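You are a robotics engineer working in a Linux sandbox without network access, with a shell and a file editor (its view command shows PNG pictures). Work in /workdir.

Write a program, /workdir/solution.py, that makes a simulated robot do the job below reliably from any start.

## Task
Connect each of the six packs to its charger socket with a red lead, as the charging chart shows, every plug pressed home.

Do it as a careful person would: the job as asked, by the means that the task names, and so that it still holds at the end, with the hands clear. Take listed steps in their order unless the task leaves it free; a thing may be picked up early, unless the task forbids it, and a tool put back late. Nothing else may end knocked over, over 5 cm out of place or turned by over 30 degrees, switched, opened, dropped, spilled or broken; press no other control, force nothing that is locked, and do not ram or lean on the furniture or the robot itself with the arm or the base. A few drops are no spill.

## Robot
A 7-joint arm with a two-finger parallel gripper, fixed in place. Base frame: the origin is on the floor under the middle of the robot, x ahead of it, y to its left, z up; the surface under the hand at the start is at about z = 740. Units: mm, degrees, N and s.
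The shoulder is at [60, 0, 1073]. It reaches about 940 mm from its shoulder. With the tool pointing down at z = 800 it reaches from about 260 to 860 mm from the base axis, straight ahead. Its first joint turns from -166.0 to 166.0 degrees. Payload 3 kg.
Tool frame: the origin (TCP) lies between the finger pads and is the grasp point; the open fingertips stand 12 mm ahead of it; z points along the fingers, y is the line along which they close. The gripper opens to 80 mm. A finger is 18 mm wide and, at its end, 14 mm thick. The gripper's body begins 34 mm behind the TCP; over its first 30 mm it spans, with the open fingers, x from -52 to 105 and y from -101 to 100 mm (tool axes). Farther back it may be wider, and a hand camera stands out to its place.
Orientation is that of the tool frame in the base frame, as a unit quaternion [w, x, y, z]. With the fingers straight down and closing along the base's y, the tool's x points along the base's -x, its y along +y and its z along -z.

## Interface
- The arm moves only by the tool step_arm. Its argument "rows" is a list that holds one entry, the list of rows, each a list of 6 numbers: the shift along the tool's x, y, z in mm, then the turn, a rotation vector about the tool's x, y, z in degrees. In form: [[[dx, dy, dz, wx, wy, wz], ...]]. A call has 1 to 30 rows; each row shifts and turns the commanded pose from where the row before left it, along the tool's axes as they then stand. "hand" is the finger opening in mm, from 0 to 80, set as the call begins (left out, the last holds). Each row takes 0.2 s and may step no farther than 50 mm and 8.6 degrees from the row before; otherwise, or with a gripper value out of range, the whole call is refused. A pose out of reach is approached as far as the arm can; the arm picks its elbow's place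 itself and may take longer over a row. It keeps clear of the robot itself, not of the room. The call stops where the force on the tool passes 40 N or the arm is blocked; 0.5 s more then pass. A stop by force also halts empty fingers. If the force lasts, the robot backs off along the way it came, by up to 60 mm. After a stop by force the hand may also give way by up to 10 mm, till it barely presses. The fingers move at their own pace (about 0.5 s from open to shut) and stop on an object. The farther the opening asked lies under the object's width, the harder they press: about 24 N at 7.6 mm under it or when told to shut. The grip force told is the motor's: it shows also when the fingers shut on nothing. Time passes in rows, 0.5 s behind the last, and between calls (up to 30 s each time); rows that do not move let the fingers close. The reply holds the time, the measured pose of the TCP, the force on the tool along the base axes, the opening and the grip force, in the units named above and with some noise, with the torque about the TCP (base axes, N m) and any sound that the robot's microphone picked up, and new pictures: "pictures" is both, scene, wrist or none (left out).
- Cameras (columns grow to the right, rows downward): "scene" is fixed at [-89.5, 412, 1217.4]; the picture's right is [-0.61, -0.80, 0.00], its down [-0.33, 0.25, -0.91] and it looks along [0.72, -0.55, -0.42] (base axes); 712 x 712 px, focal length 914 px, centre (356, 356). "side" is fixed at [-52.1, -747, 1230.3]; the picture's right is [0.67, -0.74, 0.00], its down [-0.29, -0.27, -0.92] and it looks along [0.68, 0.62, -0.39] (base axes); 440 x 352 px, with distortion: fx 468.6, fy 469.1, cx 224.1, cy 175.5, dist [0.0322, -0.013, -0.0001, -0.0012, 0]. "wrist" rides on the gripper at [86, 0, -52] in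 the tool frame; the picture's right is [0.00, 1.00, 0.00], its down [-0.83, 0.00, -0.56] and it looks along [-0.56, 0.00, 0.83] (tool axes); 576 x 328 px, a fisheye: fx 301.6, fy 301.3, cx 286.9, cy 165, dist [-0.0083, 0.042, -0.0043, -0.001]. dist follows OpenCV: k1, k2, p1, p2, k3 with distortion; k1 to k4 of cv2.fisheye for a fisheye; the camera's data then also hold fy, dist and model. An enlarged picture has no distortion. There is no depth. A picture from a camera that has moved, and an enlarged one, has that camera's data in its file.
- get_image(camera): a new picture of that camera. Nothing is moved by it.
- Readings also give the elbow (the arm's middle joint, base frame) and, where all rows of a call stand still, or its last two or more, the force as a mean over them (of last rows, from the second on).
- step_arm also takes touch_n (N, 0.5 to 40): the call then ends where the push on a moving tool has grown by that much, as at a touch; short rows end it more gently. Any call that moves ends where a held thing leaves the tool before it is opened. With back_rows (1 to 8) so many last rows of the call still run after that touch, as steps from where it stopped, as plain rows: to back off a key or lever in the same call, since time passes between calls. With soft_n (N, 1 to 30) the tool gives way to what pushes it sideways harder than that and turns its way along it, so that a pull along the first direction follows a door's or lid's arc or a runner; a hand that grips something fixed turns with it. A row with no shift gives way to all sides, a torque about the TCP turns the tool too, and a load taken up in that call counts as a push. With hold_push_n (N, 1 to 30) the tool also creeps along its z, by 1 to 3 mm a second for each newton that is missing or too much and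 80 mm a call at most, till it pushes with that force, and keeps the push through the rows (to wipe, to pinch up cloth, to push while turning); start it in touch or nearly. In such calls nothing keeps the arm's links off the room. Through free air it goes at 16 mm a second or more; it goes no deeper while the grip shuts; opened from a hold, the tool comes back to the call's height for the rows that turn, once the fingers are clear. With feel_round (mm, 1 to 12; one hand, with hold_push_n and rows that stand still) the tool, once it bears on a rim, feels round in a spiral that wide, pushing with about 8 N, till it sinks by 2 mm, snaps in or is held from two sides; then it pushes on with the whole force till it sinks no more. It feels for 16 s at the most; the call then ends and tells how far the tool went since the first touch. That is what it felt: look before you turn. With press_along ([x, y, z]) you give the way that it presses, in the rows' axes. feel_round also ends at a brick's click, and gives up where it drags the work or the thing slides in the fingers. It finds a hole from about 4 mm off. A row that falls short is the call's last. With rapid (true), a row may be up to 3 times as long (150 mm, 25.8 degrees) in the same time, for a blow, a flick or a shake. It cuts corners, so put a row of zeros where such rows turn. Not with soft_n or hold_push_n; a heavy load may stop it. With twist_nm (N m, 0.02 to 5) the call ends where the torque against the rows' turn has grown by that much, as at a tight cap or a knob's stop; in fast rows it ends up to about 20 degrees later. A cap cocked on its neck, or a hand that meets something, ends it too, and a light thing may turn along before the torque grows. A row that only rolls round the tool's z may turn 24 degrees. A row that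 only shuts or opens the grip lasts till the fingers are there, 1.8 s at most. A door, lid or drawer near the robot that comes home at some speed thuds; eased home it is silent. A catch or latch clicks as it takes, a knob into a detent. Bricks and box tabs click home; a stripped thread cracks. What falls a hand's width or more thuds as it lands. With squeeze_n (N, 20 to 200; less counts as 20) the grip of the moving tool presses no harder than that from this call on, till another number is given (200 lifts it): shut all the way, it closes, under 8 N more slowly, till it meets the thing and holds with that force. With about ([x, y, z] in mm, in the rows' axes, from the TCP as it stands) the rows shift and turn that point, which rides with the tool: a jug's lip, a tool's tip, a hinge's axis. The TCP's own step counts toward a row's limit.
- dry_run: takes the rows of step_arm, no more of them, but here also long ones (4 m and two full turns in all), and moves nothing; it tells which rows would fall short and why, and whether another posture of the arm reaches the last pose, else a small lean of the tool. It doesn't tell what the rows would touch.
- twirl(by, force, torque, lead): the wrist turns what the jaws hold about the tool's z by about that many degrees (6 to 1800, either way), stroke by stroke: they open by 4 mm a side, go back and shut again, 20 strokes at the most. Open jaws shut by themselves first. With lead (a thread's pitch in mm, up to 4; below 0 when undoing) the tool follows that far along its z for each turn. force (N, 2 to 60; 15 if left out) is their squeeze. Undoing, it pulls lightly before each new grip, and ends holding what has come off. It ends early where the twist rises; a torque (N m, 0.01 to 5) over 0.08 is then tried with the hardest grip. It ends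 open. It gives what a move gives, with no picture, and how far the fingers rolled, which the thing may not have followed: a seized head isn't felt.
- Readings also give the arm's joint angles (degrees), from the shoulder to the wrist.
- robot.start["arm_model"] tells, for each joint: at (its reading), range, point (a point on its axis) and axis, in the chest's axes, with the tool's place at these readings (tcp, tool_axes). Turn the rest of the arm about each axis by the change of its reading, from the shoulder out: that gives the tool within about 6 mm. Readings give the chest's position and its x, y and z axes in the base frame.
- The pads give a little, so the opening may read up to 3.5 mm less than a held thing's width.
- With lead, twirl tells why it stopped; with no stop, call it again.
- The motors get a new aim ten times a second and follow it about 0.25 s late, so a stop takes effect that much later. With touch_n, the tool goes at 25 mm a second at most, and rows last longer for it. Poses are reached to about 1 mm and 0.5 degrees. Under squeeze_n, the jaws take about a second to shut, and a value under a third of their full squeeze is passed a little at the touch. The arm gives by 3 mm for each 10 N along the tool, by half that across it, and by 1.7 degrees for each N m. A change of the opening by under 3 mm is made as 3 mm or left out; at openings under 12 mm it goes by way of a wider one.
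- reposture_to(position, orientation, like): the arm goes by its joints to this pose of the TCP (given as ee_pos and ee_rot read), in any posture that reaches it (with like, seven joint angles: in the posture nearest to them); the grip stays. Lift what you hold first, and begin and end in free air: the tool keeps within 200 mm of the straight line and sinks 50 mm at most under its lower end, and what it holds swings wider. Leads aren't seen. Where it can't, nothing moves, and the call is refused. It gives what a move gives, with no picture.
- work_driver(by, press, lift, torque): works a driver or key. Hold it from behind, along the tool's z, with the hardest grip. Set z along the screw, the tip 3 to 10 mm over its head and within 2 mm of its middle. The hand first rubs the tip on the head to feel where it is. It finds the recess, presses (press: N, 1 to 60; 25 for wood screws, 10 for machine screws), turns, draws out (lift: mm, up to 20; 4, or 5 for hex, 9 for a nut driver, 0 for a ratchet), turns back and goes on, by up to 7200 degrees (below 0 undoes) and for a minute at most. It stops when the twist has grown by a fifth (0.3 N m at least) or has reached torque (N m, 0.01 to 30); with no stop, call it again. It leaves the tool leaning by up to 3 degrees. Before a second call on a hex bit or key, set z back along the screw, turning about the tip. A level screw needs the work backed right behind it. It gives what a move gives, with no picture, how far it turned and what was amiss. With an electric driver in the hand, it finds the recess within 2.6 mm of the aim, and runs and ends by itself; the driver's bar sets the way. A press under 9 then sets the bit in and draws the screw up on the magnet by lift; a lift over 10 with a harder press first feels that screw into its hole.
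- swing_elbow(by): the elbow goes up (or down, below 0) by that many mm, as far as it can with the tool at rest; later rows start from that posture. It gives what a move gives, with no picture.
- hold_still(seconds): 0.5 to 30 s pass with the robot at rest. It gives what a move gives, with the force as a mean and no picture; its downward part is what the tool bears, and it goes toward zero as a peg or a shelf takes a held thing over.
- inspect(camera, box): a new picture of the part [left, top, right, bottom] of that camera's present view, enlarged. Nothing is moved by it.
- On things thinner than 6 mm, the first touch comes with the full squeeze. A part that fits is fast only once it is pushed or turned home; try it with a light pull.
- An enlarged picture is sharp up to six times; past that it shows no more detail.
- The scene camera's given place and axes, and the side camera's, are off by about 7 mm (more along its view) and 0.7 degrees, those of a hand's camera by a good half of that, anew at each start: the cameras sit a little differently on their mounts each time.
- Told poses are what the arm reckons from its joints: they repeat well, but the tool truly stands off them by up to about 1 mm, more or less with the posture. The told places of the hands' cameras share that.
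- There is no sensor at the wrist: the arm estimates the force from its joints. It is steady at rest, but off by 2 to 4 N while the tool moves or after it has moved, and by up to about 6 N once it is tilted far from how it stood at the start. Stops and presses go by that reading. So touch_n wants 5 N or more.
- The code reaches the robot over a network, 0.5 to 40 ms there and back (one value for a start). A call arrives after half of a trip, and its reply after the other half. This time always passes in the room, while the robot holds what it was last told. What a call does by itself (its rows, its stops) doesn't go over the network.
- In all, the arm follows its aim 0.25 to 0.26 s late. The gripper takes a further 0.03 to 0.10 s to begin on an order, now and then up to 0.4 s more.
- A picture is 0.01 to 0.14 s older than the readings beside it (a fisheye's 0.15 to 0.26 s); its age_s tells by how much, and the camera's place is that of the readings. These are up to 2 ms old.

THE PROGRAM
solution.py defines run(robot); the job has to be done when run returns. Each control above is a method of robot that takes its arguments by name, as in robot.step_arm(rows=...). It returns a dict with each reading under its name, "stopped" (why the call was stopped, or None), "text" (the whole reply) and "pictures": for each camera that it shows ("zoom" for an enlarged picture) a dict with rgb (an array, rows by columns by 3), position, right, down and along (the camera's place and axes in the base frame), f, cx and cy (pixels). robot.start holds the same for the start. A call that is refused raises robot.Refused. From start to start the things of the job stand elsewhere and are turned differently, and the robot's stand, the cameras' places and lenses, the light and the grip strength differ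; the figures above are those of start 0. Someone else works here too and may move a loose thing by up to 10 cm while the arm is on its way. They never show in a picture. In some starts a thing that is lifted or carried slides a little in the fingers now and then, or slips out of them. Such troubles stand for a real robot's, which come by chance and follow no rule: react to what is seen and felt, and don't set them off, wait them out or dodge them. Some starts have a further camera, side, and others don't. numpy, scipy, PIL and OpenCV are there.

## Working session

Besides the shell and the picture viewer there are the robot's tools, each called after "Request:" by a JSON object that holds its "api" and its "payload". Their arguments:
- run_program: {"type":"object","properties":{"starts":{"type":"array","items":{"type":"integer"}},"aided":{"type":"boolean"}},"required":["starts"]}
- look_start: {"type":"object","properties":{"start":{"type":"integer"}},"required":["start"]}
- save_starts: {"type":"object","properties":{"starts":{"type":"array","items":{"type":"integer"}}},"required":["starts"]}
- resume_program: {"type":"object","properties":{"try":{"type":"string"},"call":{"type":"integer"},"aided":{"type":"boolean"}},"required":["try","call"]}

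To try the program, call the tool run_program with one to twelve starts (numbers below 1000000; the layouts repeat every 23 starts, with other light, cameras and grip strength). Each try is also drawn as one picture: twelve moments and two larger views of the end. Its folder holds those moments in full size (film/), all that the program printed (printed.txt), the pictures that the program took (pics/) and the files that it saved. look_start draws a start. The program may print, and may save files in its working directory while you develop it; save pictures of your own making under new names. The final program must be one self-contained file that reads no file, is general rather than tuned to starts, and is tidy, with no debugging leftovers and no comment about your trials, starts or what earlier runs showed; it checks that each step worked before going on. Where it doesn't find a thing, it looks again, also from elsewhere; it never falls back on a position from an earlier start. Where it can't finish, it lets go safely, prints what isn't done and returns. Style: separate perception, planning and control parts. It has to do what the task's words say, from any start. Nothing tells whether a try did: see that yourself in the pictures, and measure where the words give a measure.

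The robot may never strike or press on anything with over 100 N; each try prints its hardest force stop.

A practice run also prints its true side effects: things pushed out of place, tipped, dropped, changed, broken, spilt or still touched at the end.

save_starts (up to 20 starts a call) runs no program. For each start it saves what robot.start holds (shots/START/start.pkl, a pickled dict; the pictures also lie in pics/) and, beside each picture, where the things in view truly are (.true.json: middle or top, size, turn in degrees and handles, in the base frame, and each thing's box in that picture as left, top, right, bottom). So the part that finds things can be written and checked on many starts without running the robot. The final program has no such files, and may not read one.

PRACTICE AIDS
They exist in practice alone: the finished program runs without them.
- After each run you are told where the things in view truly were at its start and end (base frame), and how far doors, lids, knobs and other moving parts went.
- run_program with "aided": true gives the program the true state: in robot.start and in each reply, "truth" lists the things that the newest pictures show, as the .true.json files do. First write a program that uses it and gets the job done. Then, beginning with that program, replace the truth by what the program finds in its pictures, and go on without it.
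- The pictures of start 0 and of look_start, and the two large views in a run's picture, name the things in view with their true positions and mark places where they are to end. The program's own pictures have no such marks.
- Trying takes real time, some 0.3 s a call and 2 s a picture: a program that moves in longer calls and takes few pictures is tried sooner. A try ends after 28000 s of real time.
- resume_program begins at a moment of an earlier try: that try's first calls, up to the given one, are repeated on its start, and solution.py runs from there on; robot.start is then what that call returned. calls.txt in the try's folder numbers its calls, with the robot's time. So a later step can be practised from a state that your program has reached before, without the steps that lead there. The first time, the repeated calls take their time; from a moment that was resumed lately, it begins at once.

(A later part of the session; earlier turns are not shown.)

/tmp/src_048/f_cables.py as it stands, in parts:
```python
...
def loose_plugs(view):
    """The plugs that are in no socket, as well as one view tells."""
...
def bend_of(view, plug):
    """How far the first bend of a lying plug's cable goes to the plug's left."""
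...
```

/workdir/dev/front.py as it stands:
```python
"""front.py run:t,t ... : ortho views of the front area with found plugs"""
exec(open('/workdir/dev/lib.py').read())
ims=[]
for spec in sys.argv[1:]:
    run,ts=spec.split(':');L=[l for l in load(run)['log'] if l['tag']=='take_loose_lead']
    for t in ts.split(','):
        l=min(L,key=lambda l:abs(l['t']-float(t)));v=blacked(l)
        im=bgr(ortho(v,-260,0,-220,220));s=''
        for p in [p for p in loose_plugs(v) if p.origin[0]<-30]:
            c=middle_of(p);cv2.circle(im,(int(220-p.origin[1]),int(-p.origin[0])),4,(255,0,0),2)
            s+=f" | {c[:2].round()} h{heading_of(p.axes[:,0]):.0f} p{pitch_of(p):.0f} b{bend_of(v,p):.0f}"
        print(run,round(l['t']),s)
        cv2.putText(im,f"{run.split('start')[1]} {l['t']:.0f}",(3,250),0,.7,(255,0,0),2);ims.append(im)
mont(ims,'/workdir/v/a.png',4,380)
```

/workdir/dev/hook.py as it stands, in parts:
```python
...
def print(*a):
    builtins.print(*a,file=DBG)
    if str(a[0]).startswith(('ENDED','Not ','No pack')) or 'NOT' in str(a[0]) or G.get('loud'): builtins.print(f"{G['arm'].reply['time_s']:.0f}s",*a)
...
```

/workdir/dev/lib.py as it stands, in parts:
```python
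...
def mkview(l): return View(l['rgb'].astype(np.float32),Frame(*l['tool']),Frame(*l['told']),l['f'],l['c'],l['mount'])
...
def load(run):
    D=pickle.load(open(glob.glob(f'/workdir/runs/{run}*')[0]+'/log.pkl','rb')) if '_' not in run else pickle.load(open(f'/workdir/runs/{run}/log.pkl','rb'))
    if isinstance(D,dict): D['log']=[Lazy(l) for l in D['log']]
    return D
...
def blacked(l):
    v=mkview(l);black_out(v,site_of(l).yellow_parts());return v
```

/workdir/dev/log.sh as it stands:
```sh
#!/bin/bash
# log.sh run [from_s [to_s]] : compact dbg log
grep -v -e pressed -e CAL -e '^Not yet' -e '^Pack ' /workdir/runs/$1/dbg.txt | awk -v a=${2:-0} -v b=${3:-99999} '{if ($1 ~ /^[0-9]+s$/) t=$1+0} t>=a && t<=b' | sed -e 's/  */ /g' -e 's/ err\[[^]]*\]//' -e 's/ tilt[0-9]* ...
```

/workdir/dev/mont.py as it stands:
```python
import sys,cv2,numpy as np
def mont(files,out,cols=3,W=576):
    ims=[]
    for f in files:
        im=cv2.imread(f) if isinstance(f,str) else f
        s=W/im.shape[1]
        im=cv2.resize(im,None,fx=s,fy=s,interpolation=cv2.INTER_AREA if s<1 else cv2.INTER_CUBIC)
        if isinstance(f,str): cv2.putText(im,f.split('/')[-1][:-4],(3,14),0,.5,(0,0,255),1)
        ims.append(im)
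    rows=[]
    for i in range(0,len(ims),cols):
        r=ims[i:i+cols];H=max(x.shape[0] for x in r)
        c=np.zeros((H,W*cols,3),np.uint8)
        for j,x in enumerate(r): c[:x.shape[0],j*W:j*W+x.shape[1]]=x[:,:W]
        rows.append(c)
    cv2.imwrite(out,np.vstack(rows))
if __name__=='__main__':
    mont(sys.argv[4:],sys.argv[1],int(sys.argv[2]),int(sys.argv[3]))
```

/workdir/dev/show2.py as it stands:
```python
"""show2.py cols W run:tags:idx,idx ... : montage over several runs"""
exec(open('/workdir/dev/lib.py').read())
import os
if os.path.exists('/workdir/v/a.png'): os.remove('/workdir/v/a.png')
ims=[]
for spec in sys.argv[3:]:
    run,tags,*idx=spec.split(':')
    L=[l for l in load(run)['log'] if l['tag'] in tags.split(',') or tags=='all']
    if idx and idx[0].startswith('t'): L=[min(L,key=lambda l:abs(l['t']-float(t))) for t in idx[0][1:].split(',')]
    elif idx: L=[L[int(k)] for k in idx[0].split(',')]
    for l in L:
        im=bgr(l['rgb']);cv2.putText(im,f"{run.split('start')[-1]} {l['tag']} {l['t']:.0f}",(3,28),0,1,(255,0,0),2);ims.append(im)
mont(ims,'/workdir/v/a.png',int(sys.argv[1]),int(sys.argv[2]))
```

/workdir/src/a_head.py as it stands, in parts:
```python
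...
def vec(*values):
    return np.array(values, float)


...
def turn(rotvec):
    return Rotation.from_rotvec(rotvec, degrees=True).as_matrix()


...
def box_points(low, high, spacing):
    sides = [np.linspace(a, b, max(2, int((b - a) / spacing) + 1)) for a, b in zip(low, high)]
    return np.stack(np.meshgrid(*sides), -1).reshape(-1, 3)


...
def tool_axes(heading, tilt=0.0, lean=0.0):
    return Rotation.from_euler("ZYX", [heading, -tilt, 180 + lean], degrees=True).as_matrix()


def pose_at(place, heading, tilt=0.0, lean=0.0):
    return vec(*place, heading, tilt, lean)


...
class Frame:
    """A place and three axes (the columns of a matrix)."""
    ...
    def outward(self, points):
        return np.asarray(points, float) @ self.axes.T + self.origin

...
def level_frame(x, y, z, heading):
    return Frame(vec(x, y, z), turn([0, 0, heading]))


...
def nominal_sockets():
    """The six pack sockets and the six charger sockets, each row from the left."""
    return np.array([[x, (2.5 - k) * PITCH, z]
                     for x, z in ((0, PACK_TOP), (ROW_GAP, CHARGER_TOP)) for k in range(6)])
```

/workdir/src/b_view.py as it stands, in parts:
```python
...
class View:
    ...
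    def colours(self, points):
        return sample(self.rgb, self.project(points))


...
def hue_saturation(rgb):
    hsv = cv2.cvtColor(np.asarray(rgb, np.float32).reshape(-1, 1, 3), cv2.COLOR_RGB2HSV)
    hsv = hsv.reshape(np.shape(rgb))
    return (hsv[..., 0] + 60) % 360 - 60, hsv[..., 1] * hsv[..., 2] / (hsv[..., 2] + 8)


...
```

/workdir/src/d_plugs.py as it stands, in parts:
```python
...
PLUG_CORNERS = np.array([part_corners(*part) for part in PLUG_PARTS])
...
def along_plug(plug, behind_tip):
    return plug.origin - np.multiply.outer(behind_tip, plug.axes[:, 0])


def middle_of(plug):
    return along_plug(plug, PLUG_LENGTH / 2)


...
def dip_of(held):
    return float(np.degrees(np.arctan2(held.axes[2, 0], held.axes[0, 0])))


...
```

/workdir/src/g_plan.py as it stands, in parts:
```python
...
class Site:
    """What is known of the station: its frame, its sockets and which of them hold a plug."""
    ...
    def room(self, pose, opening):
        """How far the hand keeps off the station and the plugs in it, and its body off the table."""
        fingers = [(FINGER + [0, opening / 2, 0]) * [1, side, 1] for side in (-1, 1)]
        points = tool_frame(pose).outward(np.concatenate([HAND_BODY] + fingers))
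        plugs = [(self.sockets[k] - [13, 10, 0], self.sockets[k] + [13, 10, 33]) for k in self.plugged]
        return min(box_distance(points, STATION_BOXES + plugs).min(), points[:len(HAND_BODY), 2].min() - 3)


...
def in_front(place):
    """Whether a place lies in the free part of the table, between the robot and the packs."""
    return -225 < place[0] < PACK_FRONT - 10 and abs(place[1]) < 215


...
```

```bash
cd /workdir; dev/log.sh 049_start33; python3 dev/show2.py 4 390 049_start39:pack:0 049_start39:measure_plug:t173 049_start36:pack:3 049_start36:measure_plug:t669 049_start24:pack:3 049_start24:measure_plug:t893 049_start33:trouble:t681,1312
```

```text
39s plug [-82 198 5] h177 p-1 r1 | 46s pick [-74 198 14 176 13 0] w 15
75s plug [-130 88 5] h89 p-0 r-174 | 81s pick [-130 79 14 89 12 0] w 15
113s plug [-120 87 6] h85 p0 r5 | 119s pick [-121 79 14 85 11 0] w 15
151s plug [-126 87 5] h89 p-0 r-174 | 157s pick [-126 89 12 101 0 0] w 15
191s plug [-124 100 5] h87 p0 r6 | 197s pick [-124 101 12 75 0 0] w 15
231s plug [-126 98 5] h88 p0 r-175 | 237s pick [-128 101 17 88 0 -12] w 16
252s STOP set_down lay_out stopped in row 7: the force on [-135 -110 18 269 0 -12] [1 2 1] 15.8 | 257s !take_loose_lead no lead could be laid 
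274s plug [-125 100 6] h87 p0 r6 | 280s !pick the fingers did not sh
298s plug [-143 99 5] h95 p0 r6 | 305s pick [-141 102 17 106 0 12] w 15
320s STOP set_down lay_out stopped in row 7: the force on [-134 -110 17 269 -0 12] [0 2 0] 15.8
337s plug [-128 100 6] h91 p-0 r-173 | 344s pick [-127 102 12 103 0 0] w 15
376s plug [-124 99 5] h87 p1 r5 | 382s pick [-124 101 12 74 0 0] w 15
415s plug [-127 98 6] h89 p-0 r-174 | 422s !pick the fingers did not sh
439s plug [-148 101 5] h103 p-0 r176 | 446s pick [-149 93 17 115 0 -12] w 15
460s STOP set_down lay_out stopped in row 7: the force on [-134 -110 20 270 0 -12] [-0 2 0] 15.8
480s plug [-126 89 5] h87 p1 r6 | 486s pick [-127 74 12 75 0 0] w 15
521s plug [-135 -127 6] h-91 p-1 r-3 | 529s pick [-134 -117 15 268 46 0] w 15 d42 d88 d88 pk | 570s PACK 3
582s plug [-32 148 18] h111 p54 r160 | 589s pick [-34 146 32 126 1 -12] w 15 d40 d92 d92 px px px d106 d107 d106 d107 | 670s !measure_again the plug has shifted i
684s STOP free_the_hand connect_all stopped in row 8: the [-110 146 29 126 0 0] [1 2 0] 16.2
701s plug [-93 26 19] h-34 p58 r-31 | 710s !pick the fingers did not sh
728s plug [-63 65 14] h1 p33 r11 | 737s !pick the fingers did not sh
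761s plug [-60 67 13] h1 p30 r12 | 768s pick [-66 67 26 367 26 0] w 17 d32
777s STOP stand_up g stopped in row 12: the force on the t[-126 68 34 367 -29 -0] [-0 3 4] 15.8 d57
783s STOP stand_up g stopped in row 7: the force on the to[-118 68 33 367 -27 0] [2 3 3] 15.8 d75 d92 d92 pk | 824s CHARGER 5
843s plug [37 -189 5] h175 p2 r12
859s plug [-104 -240 5] h165 p-1 r-4  | 866s pick [-95 -242 14 165 13 0] w 15
900s plug [-144 88 5] h93 p-1 r-175  | 907s pick [-144 78 15 93 46 0] w 15 d42 d90 d90 pk | 947s PACK 1
958s plug [-63 10 17] h-127 p50 r19  | 966s pick [-64 13 31 218 4 12] w 15 d53 d86 d87 pk | 1008s CHARGER 3
1025s plug [37 -189 6] h175 p3 r13
1042s plug [-7 -239 6] h178 p-1 r-3 | 1049s pick [1 -239 14 177 13 0] w 15
1080s plug [-148 88 5] h94 p-0 r-175 | 1088s pick [-148 78 15 93 46 0] w 15 d42 d89 d88 pk | 1128s PACK 2
1140s plug [-55 -45 18] h-121 p53 r21 | 1148s pick [-57 -42 32 223 2 12] w 15 d52 d87 d86 pk | 1193s CHARGER 1 c1:0.4/5
1211s plug [210 162 6] h-2 p-1 r178 | 1217s pick [201 163 12 358 0 0] w 15
1251s plug [-135 -119 5] h-92 p-1 r178 | 1259s pick [-135 -110 15 268 46 0] w 15 d41 d90 d91 pk | 1300s PACK 4 c1:0.4/5 | 1312s !measure_plug a plug is no longer wh | 1324s !measure_plug a plug is no longer wh | 1336s !measure_plug a plug is no longer wh | 1349s !measure_plug a plug is no longer wh | 1361s !measure_plug a plug is no longer wh | 1374s !measure_plug a plug is no longer wh | 1380s !pick the fingers came down 
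END 7 {} p2:5.3/50 c1:0.4/5 c5:1.4/5
```

View /workdir/v/a.png

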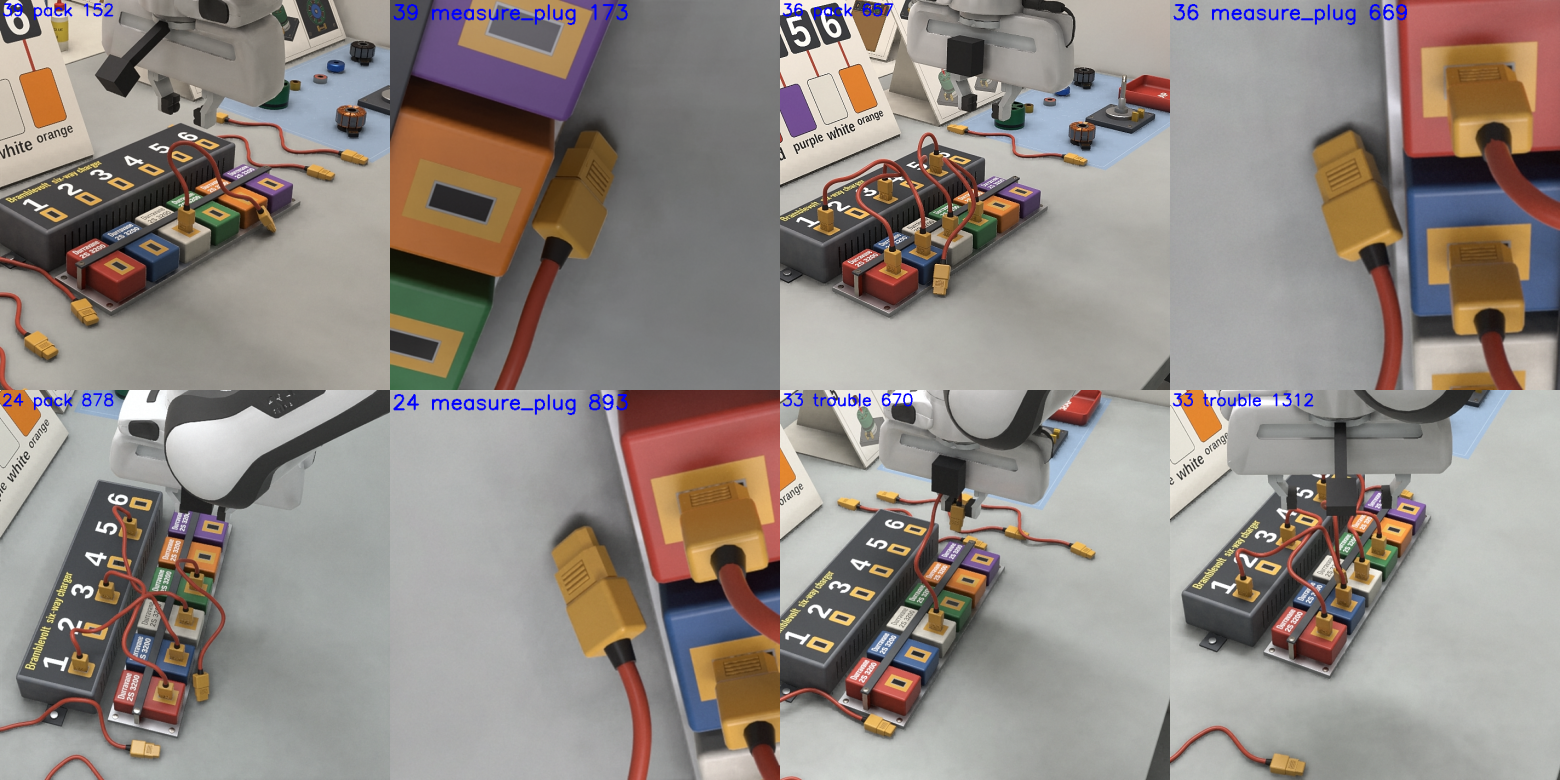

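```bash
cd /workdir; python3 dev/front.py 049_start33:68,106,144,514,1244 049_start39:85 049_start36:596,415 | sed 's/  */ /g'; cat > /tmp/stat.py <<'EOF'
exec(open('/workdir/dev/lib.py').read())
import re
for run in sys.argv[1:]:
    lines=open(f'/workdir/runs/{run}/dbg.txt').read().split('\n');D=load(run)
    L=[l for l in D['log'] if l['tag']=='take_loose_lead']
    last=None
    for i,s in enumerate(lines):
        m=re.match(r'(\d+)s plug \[(.*?)\] h(\S+) p(\S+) r(\S+)',s)
        if m: last=m
        k=re.match(r'(\d+)s PACK (\d)',s)
        if k:
            t=float(last[1]);P=np.array(last[2].split(),float)
            l=[l for l in L if l['t']<t][-1];v=blacked(l);pl=[p for p in loose_plugs(v) if in_front(p.origin) and p.origin[0]<-60]
            pl.sort(key=lambda p:np.linalg.norm(middle_of(p)-P))
            n=next((x for x in (re.match(r'(\d+)s plug \[(.*?)\] h(\S+) p(\S+) r(\S+)',u) for u in lines[i:i+4]) if x),None)
            yk=(3.5-int(k[2]))*50
            q=np.array(n[2].split(),float)-[0,yk,0] if n else None
            print(run[:3],run[9:],'p'+k[2],'h',last[3],'r',last[5],'bends',[round(bend_of(v,p)) for p in pl],'->',None if q is None else q.round().astype(int),n and n.groups()[2:])
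EOF
python3 /tmp/stat.py 045_start3 045_start9 045_start14 049_start39 049_start33 049_start36 049_start24 | sed "s/'//g;s/  */ /g"
```

```text
049_start33 67 | [-130. 91.] h89 p17 b25 | [-107. -240.] h164 p-0 b-26 | [-34. 277.] h-166 p-0 b29
049_start33 105 | [-120. 91.] h88 p-0 b29 | [-107. -240.] h165 p-0 b-26 | [-34. 277.] h-165 p-0 b30
049_start33 143 | [-126. 90.] h89 p18 b26 | [-107. -240.] h165 p-0 b-26 | [-34. 277.] h-165 p-0 b30
049_start33 512 | [-128. 83.] h90 p-0 b29 | [-107. -239.] h164 p-0 b-26 | [-34. 277.] h-164 p-0 b31
049_start33 1244 | [-136. -122.] h-94 p-0 b33 | [-114. 93.] h83 p-0 b9 | [-34. 277.] h-166 p-0 b29
049_start39 84 | [-144. 95.] h91 p17 b-31 | [-135. -121.] h-87 p16 b-11 | [-67. 297.] h-175 p-0 b32 | [-14. 239.] h-180 p-0 b10
049_start36 595 | [-136. -120.] h-90 p-0 b30 | [-121. 98.] h90 p-0 b25 | [-35. 349.] h170 p-0 b31
049_start36 414 | [-183. -193.] h-114 p-0 b26 | [-88. 2.] h65 p-0 b28 | [-34. 349.] h169 p-0 b30
045 3 p4 h 90 r 0 bends [-16, -35] -> [ -77 -113 16] (-141, 48, 171)
045 3 p5 h 90 r -0 bends [-23, 42] -> [ 21 -130 19] (-121, 53, 107)
045 3 p3 h -91 r -2 bends [26, 28] -> [-63 121 17] (129, 49, 161)
045 3 p2 h -92 r -0 bends [27, 25] -> [-68 118 17] (131, 48, 159)
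045 3 p6 h 91 r -177 bends [-26, -29] -> [ -67 -118 18] (-130, 50, 19)
045 3 p1 h 93 r -178 bends [-29, -27] -> [ -46 -125 19] (-114, 54, 23)
045 9 p3 h -92 r -0 bends [29, 26] -> [-60 122 17] (127, 49, 161)
045 9 p4 h 92 r -176 bends [-29, -26] -> [ -63 -119 18] (-127, 51, 19)
045 9 p2 h -90 r 1 bends [19, 14] -> [-81 119 18] (132, 47, 153)
045 9 p5 h 80 r -180 bends [-36, 12] -> [ 42 -150 19] (-95, 55, -41)
045 9 p1 h -92 r -3 bends [27, 22] -> [-66 114 18] (134, 52, 162)
045 9 p6 h 93 r -176 bends [-27, -27] -> [ -59 -121 18] (-124, 51, 22)
045 14 p3 h -91 r -1 bends [25, 29] -> [-54 120 17] (124, 49, 161)
045 14 p4 h 93 r 178 bends [-28, -27] -> [ -58 -122 18] (-124, 52, 18)
045 14 p2 h -90 r 0 bends [27, 26] -> [-68 117 17] (131, 48, 160)
045 14 p5 h 93 r 169 bends [-28, -26] -> [ -65 -117 18] (-130, 51, 19)
045 14 p1 h -91 r 0 bends [27, 27] -> [-47 129 17] (115, 49, 159)
045 14 p6 h 82 r -176 bends [-46, 5] -> [-88 -68 17] (-138, 36, 74)
049 39 p3 h 91 r -5 bends [-31, -11] -> [ -31 -101 19] (-109, 56, -155)
049 39 p3 h 99 r -166 bends [-10] -> [-52 -44 48] (52, 27, -121)
049 33 p3 h -91 r -3 bends [29] -> [-32 123 18] (111, 54, 160)
049 33 p1 h 93 r -175 bends [-26] -> [ -63 -114 18] (-127, 50, 19)
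049 33 p2 h 94 r -175 bends [-27] -> [ -56 -120 18] (-121, 53, 21)
049 33 p4 h -92 r 178 bends [33, 9] -> None None
049 36 p3 h -90 r -1 bends [25, 26] -> [-62 120 18] (127, 50, 159)
049 36 p1 h 93 r -177 bends [-28, 29, -21] -> [ -54 -121 19] (-115, 59, 22)
049 36 p2 h -114 r -1 bends [26, 28] -> [-51 119 17] (126, 48, -175)
049 36 p4 h -90 r 180 bends [30, 25] -> [-31 107 17] (118, 53, 7)
049 36 p4 h -104 r -2 bends [22, 30] -> None None
049 24 p3 h 82 r -176 bends [-41, 14] -> [ 16 -159 46] (-104, 30, -28)
049 24 p1 h 94 r -175 bends [-26, -30] -> [ -38 -126 19] (-109, 55, 30)
049 24 p2 h 91 r -176 bends [-25, -26] -> [ -69 -114 18] (-129, 52, 23)
049 24 p4 h -92 r 1 bends [28, 27] -> [-34 120 18] (111, 50, 155)
049 24 p4 h -91 r 6 bends [24, 29] -> [-56 119 15] (125, 44, 173)
049 24 p6 h -90 r 1 bends [27, 27] -> [-62 117 18] (126, 51, 155)
```

View /workdir/v/a.png

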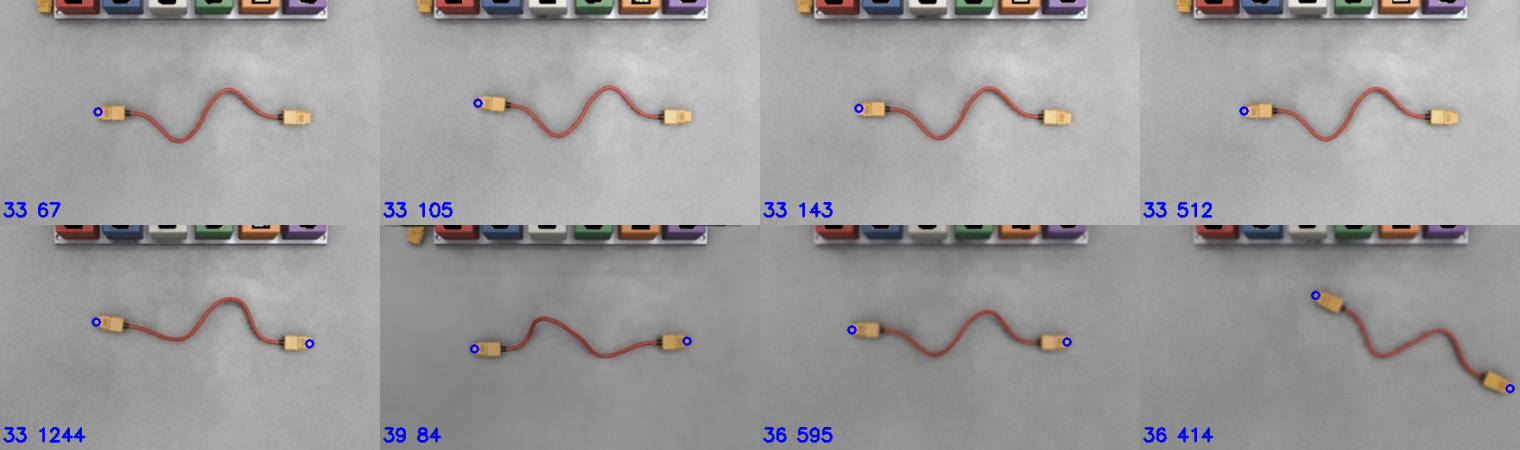

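```bash
cd /workdir; grep -h -e "peck False" -e "TROUBLE in pick" runs/049_*/dbg.txt | sed 's/  */ /g' | cut -c1-210; grep -h " pick" runs/049_start{39,33,36,24}/dbg.txt | grep -v TROUBLE | grep -v STOP | awk '{print $NF}' | uniq -c | awk '{printf "%s ", $2}' | cut -c1-300; echo; grep -h -A1 "peck True" runs/049_*/dbg.txt | grep "peck" | sed 's/  */ /g' | cut -c11-170 | tr '\n' ';'; cat > /tmp/g.py <<'EOF'
exec(open('/workdir/dev/lib.py').read())
D=load('049_start33');l=[l for l in D['log'] if l['tag']=='take_loose_lead' and l['t']>60][0];v=mkview(l)
for P in ((-135,-115,10),(-130,72,10),(-135,-135,4),(-100,-100,0)):
    c=v.colours(np.array(P)+box_points((-4,-4,0),(4,4,0),2));h,s=hue_saturation(c);print(P,c.mean(0),h.mean(),s.min(),s.mean())
EOF
echo; python3 /tmp/g.py;  python3 dev/show2.py 4 390 049_start33:stuck 049_start33:measure_held:t655 049_start33:trouble:t710,737 049_start39:trouble:t378,434
```

```text
280s TROUBLE in pick the fingers did not shut on what they were meant to [-122.6 92. 20.3 68.9 11.4 12. ] 0.0 
422s TROUBLE in pick the fingers did not shut on what they were meant to [-124.3 90.5 20.1 77.4 12.1 12. ] 0.0 
 peck False 17:-2.1 tool[ 0.5 -1.6 -2.1] F[-5.1 1.7 17.7] M[-0.1 0.1 0.4] TRUE[ 1.5 1.6 18.1]t8 21:-2.8 26:-2.9
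 peck False 17:-2.2 tool[ 0.9 0.5 -2.2] F[-2.2 2. 16.8] M[ 0.1 -0.1 0.4] TRUE[ 1.5 5.8 18.1]t9 21:-2.3 26:-2.3
 peck False 17:-2.8 tool[ 0.8 -0.6 -2.8] F[-2.5 1.1 18.5] M[ 0.2 -0.1 0.2] TRUE[ 1.5 0.2 17.1]t9 21:-4.4 26:-5.4
710s TROUBLE in pick the fingers did not shut on what they were meant to [-98.9 22.9 33.1 265.4 -8. 12. ] 0.0 
737s TROUBLE in pick the fingers did not shut on what they were meant to [-69.2 63.9 27.7 350.7 22.9 12. ] 0.0 
1380s TROUBLE in pick the fingers came down on something [ 0. -25. 53.7 90. -0. -0. ] 29.2 
814s TROUBLE in pick the fingers came down on something [-105.9 -169.3 17. 75.9 0.1 -0.1] 16.6 
941s TROUBLE in pick the fingers did not shut on what they were meant to [-158. -85.6 24.6 184.4 13.2 -21.9] 0.0 
378s TROUBLE in pick the fingers did not shut on what they were meant to [ -92.9 -115.3 12.4 339.6 0. -0. ] 0.0 
434s TROUBLE in pick the fingers did not shut on what they were meant to [-152.4 -68.5 12.4 302.4 0. 0. ] 0.0 
456s TROUBLE in pick the fingers did not shut on what they were meant to [-150.3 -71.5 12.4 125. -0. 0. ] 0.0 
839s TROUBLE in pick the fingers came down on something [ 0.7 26. 72. 270.4 0. -0.1] 30.2 
26.9 27.1 27.3 26.7 26.9 27.2 26.9 27.2 26.3 26.7 34.2 34.7 34.2 34.0 34.1 34.4 34.1 33.8 34.0 33.6 33.8 33.3 34.1 33.8 34.3 33.8 34.3 33.7 38.6 38.9 39.3 38.7 39.0 38.8 39.3 38.7 39.1 38.8 38.7 39.0 38.9 39.1 34.1 34.2 34.0 33.4 34.1 33.5 33.8 34.0 34.4 34.2 34.0 33.6 34.2 34.1 33.9 33.5 33.9 33.8 

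 17:-4.6 21:-7.9; 17:-2.0 tool[ 0. -0.9 -2. ] F[-6.9 -1.5 17.6] M[ 0.3 0.2 -0. ] TRUE[ 0.1 0.1 15.9]t0 21:-2.1 26:-7.8; 17:-7.4 21:-7.5; 17:-8.1 21:-8.1; 17:-4.3 21:-7.9; 17:-4.4 21:-7.9; 17:-6.6 21:-8.4; 17:-4.6 21:-8.3; 17:-4.5 21:-8.3; 17:-8.4 21:-8.5; 17:-4.5 21:-7.6; 17:-8.1 21:-8.2; 17:-4.1 21:-7.4; 17:-4.4 21:-8.5; 17:-7.9 21:-7.8; 17:-5.1 21:-8.5; 17:-5.0 21:-6.0 26:-9.9; 17:-7.2 21:-7.3; 17:-4.1 21:-7.9; 17:-3.9 21:-7.9; 17:-8.0 21:-8.2; 17:-3.9 21:-7.8; 17:-8.0 21:-8.0; 17:-7.8 21:-7.9; 17:-4.1 21:-7.7; 17:-7.8 21:-7.9; 17:-2.3 tool[ 0.2 -0.4 -2.3] F[-5.7 -3. 13.5] M[-0.1 0. 0. ] TRUE[ 0.2 -0.7 17.1]t1 21:-8.1; 17:-7.9 21:-7.9;
(-135, -115, 10) [238.29 209.4  159.93] 37.880077 0.28808197 0.31818822
(-130, 72, 10) [113.6   92.74  73.63] 21.54268 0.0 0.30700314
(-135, -135, 4) [222.98 187.35 133.36] 36.131252 0.26884717 0.3860753
(-100, -100, 0) [186.34 186.2  186.6 ] 106.67165 0.0012571475 0.007540977
```

View /workdir/v/a.png

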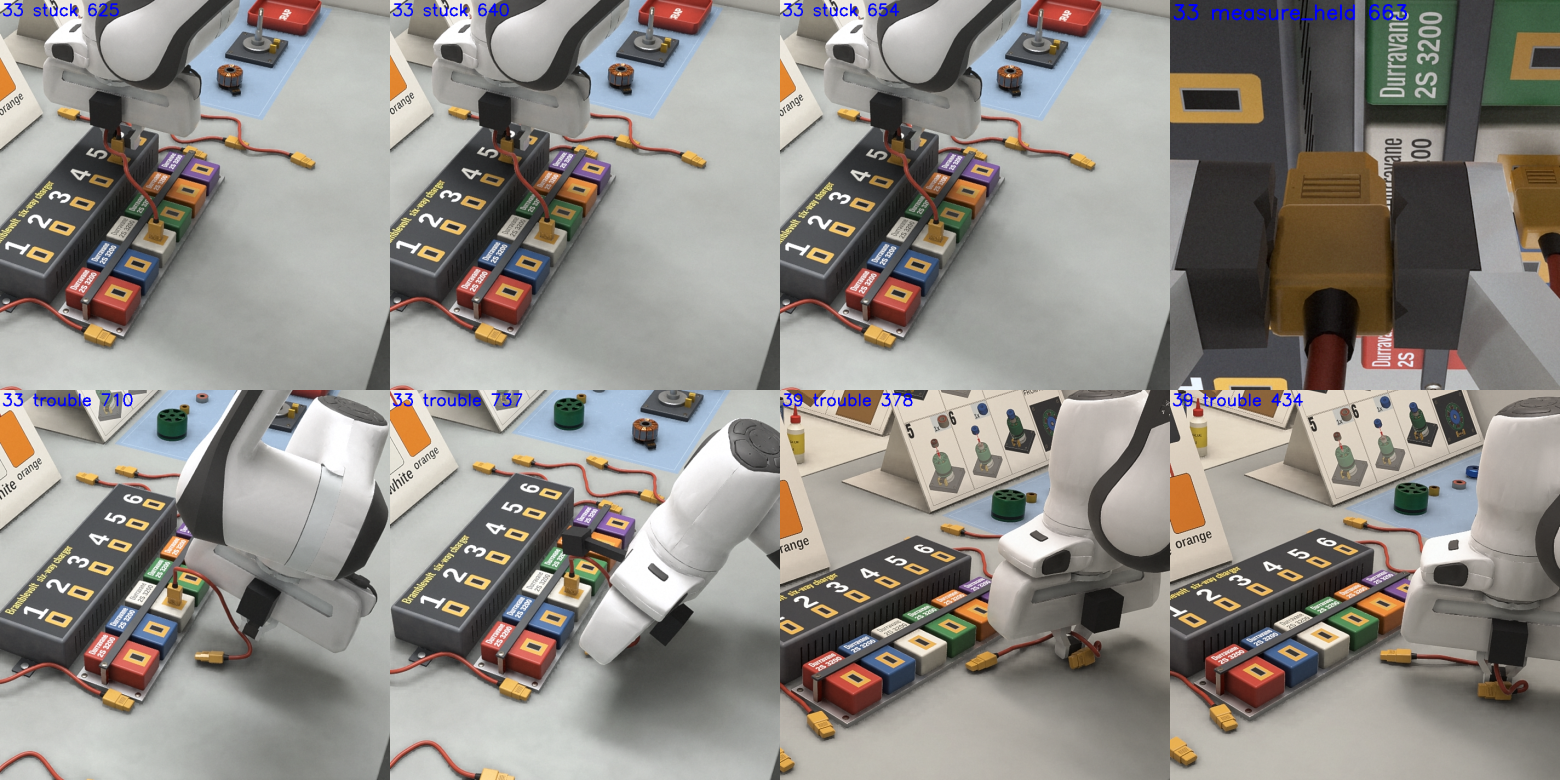

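```bash
cd /workdir; cat > /tmp/bf.py <<'EOF'
exec(open('/workdir/dev/lib.py').read())
def mk(c,h,p,r):
    a=turn([0,0,h])@turn([0,p,0])@turn([r,0,0]);return Frame(vec(*c)+19*a[:,0],a)
for name,plug,plugged,anchor in (('39',mk((-30.5,-76,19),-109,56,-155),{2},2),('36',mk((-30.5,81,17),118,53,7),{0,1,2,3},3),('24',mk((-33.5,94,18),111,50,155),{0,1,2,3},3),('33',mk((-32,148,18),111,54,160),{2},2)):
    site=Site(level_frame(550,0,740,0),nominal_sockets());site.plugged=plugged
    nose,spot=plug.axes[:,0],along_plug(plug,27);out=[]
    for heading,lean,tilt in itertools.product(range(90,391,10),(0,-12,12,-22,22),range(-30,50,10)):
        axes=tool_axes(heading,tilt,lean);dip=dip_of(Frame(np.zeros(3),axes.T@plug.axes))
        if not 40<dip<100: continue
        for face in (1,2):
            askew=np.degrees(np.arccos(min(1,abs(axes[:,1]@plug.axes[:,face]))))
            if askew>40: continue
            for gap in (2.5,):
                opening=np.ptp(plug.outward(PLUG_CORNERS[1:])@axes[:,1])+2*(gap+1.2)
                pose=pose_at(spot-axes@[-5,0,7.5],heading,tilt,lean);room=site.room(pose,opening)
                if room>0.5: out.append((round(askew),face,heading,tilt,lean,round(dip),round(room,1),round(opening)))
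    print(name,sorted(out)[:7])
EOF
python3 /tmp/bf.py | sed 's/np.float64//g'; grep -n "" runs/049_start39/calls.txt | awk -F'[ :]+' '$0 ~ /15[0-4]\./' | cut -c1-140 | head -5; head -1 runs/049_start39/dbg.txt
```

```text
39 [(35, 2, 180, -30, 22, 54, (1.3), 27), (37, 1, 200, -20, 22, 52, (1.1), 27), (39, 1, 190, 0, 12, 73, (3.0), 30), (39, 1, 190, 0, 22, 74, (3.4), 27), (40, 1, 200, -30, 22, 43, (2.3), 28)]
36 [(24, 2, 170, -30, -22, 42, (2.4), 25), (25, 2, 170, -20, -22, 51, (4.9), 24), (27, 2, 170, -10, -22, 59, (3.8), 24), (29, 2, 180, -30, -12, 45, (2.7), 27), (29, 2, 180, -20, -12, 54, (1.9), 27), (32, 2, 160, -20, -22, 45, (0.6), 25), (34, 2, 170, -20, -12, 49, (3.1), 28)]
24 [(28, 1, 160, 0, -22, 65, (1.6), 27), (29, 1, 160, 0, -12, 64, (0.9), 30), (31, 1, 160, -10, -12, 54, (1.1), 30), (32, 1, 160, -10, -22, 56, (2.6), 27), (33, 1, 160, -20, -12, 45, (1.5), 31), (36, 1, 160, -20, -22, 47, (3.7), 28), (38, 1, 170, 0, -22, 70, (0.8), 28)]
33 [(1, 1, 130, 10, -12, 66, (2.1), 23), (2, 1, 130, 20, -12, 76, (1.3), 23), (3, 1, 130, 0, -12, 56, (2.7), 24), (5, 1, 130, -10, -12, 46, (2.6), 24), (7, 1, 120, 0, -12, 54, (0.7), 25), (7, 1, 140, 30, -22, 88, (0.8), 25), (8, 1, 140, 20, -12, 78, (1.3), 25)]
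91:91 150.1 s step_arm
92:92 151.6 s step_arm
93:93 151.7 s get_image
94:94 151.7 s inspect
CAL= ([0.019, -2.983, -3.56, -0.891, 0.003, -0.264], [361.1, 443.7, 739.86], 45.056, [0.9532, 0.996, 1.056]) [97.3 -0.1 50.9]
```

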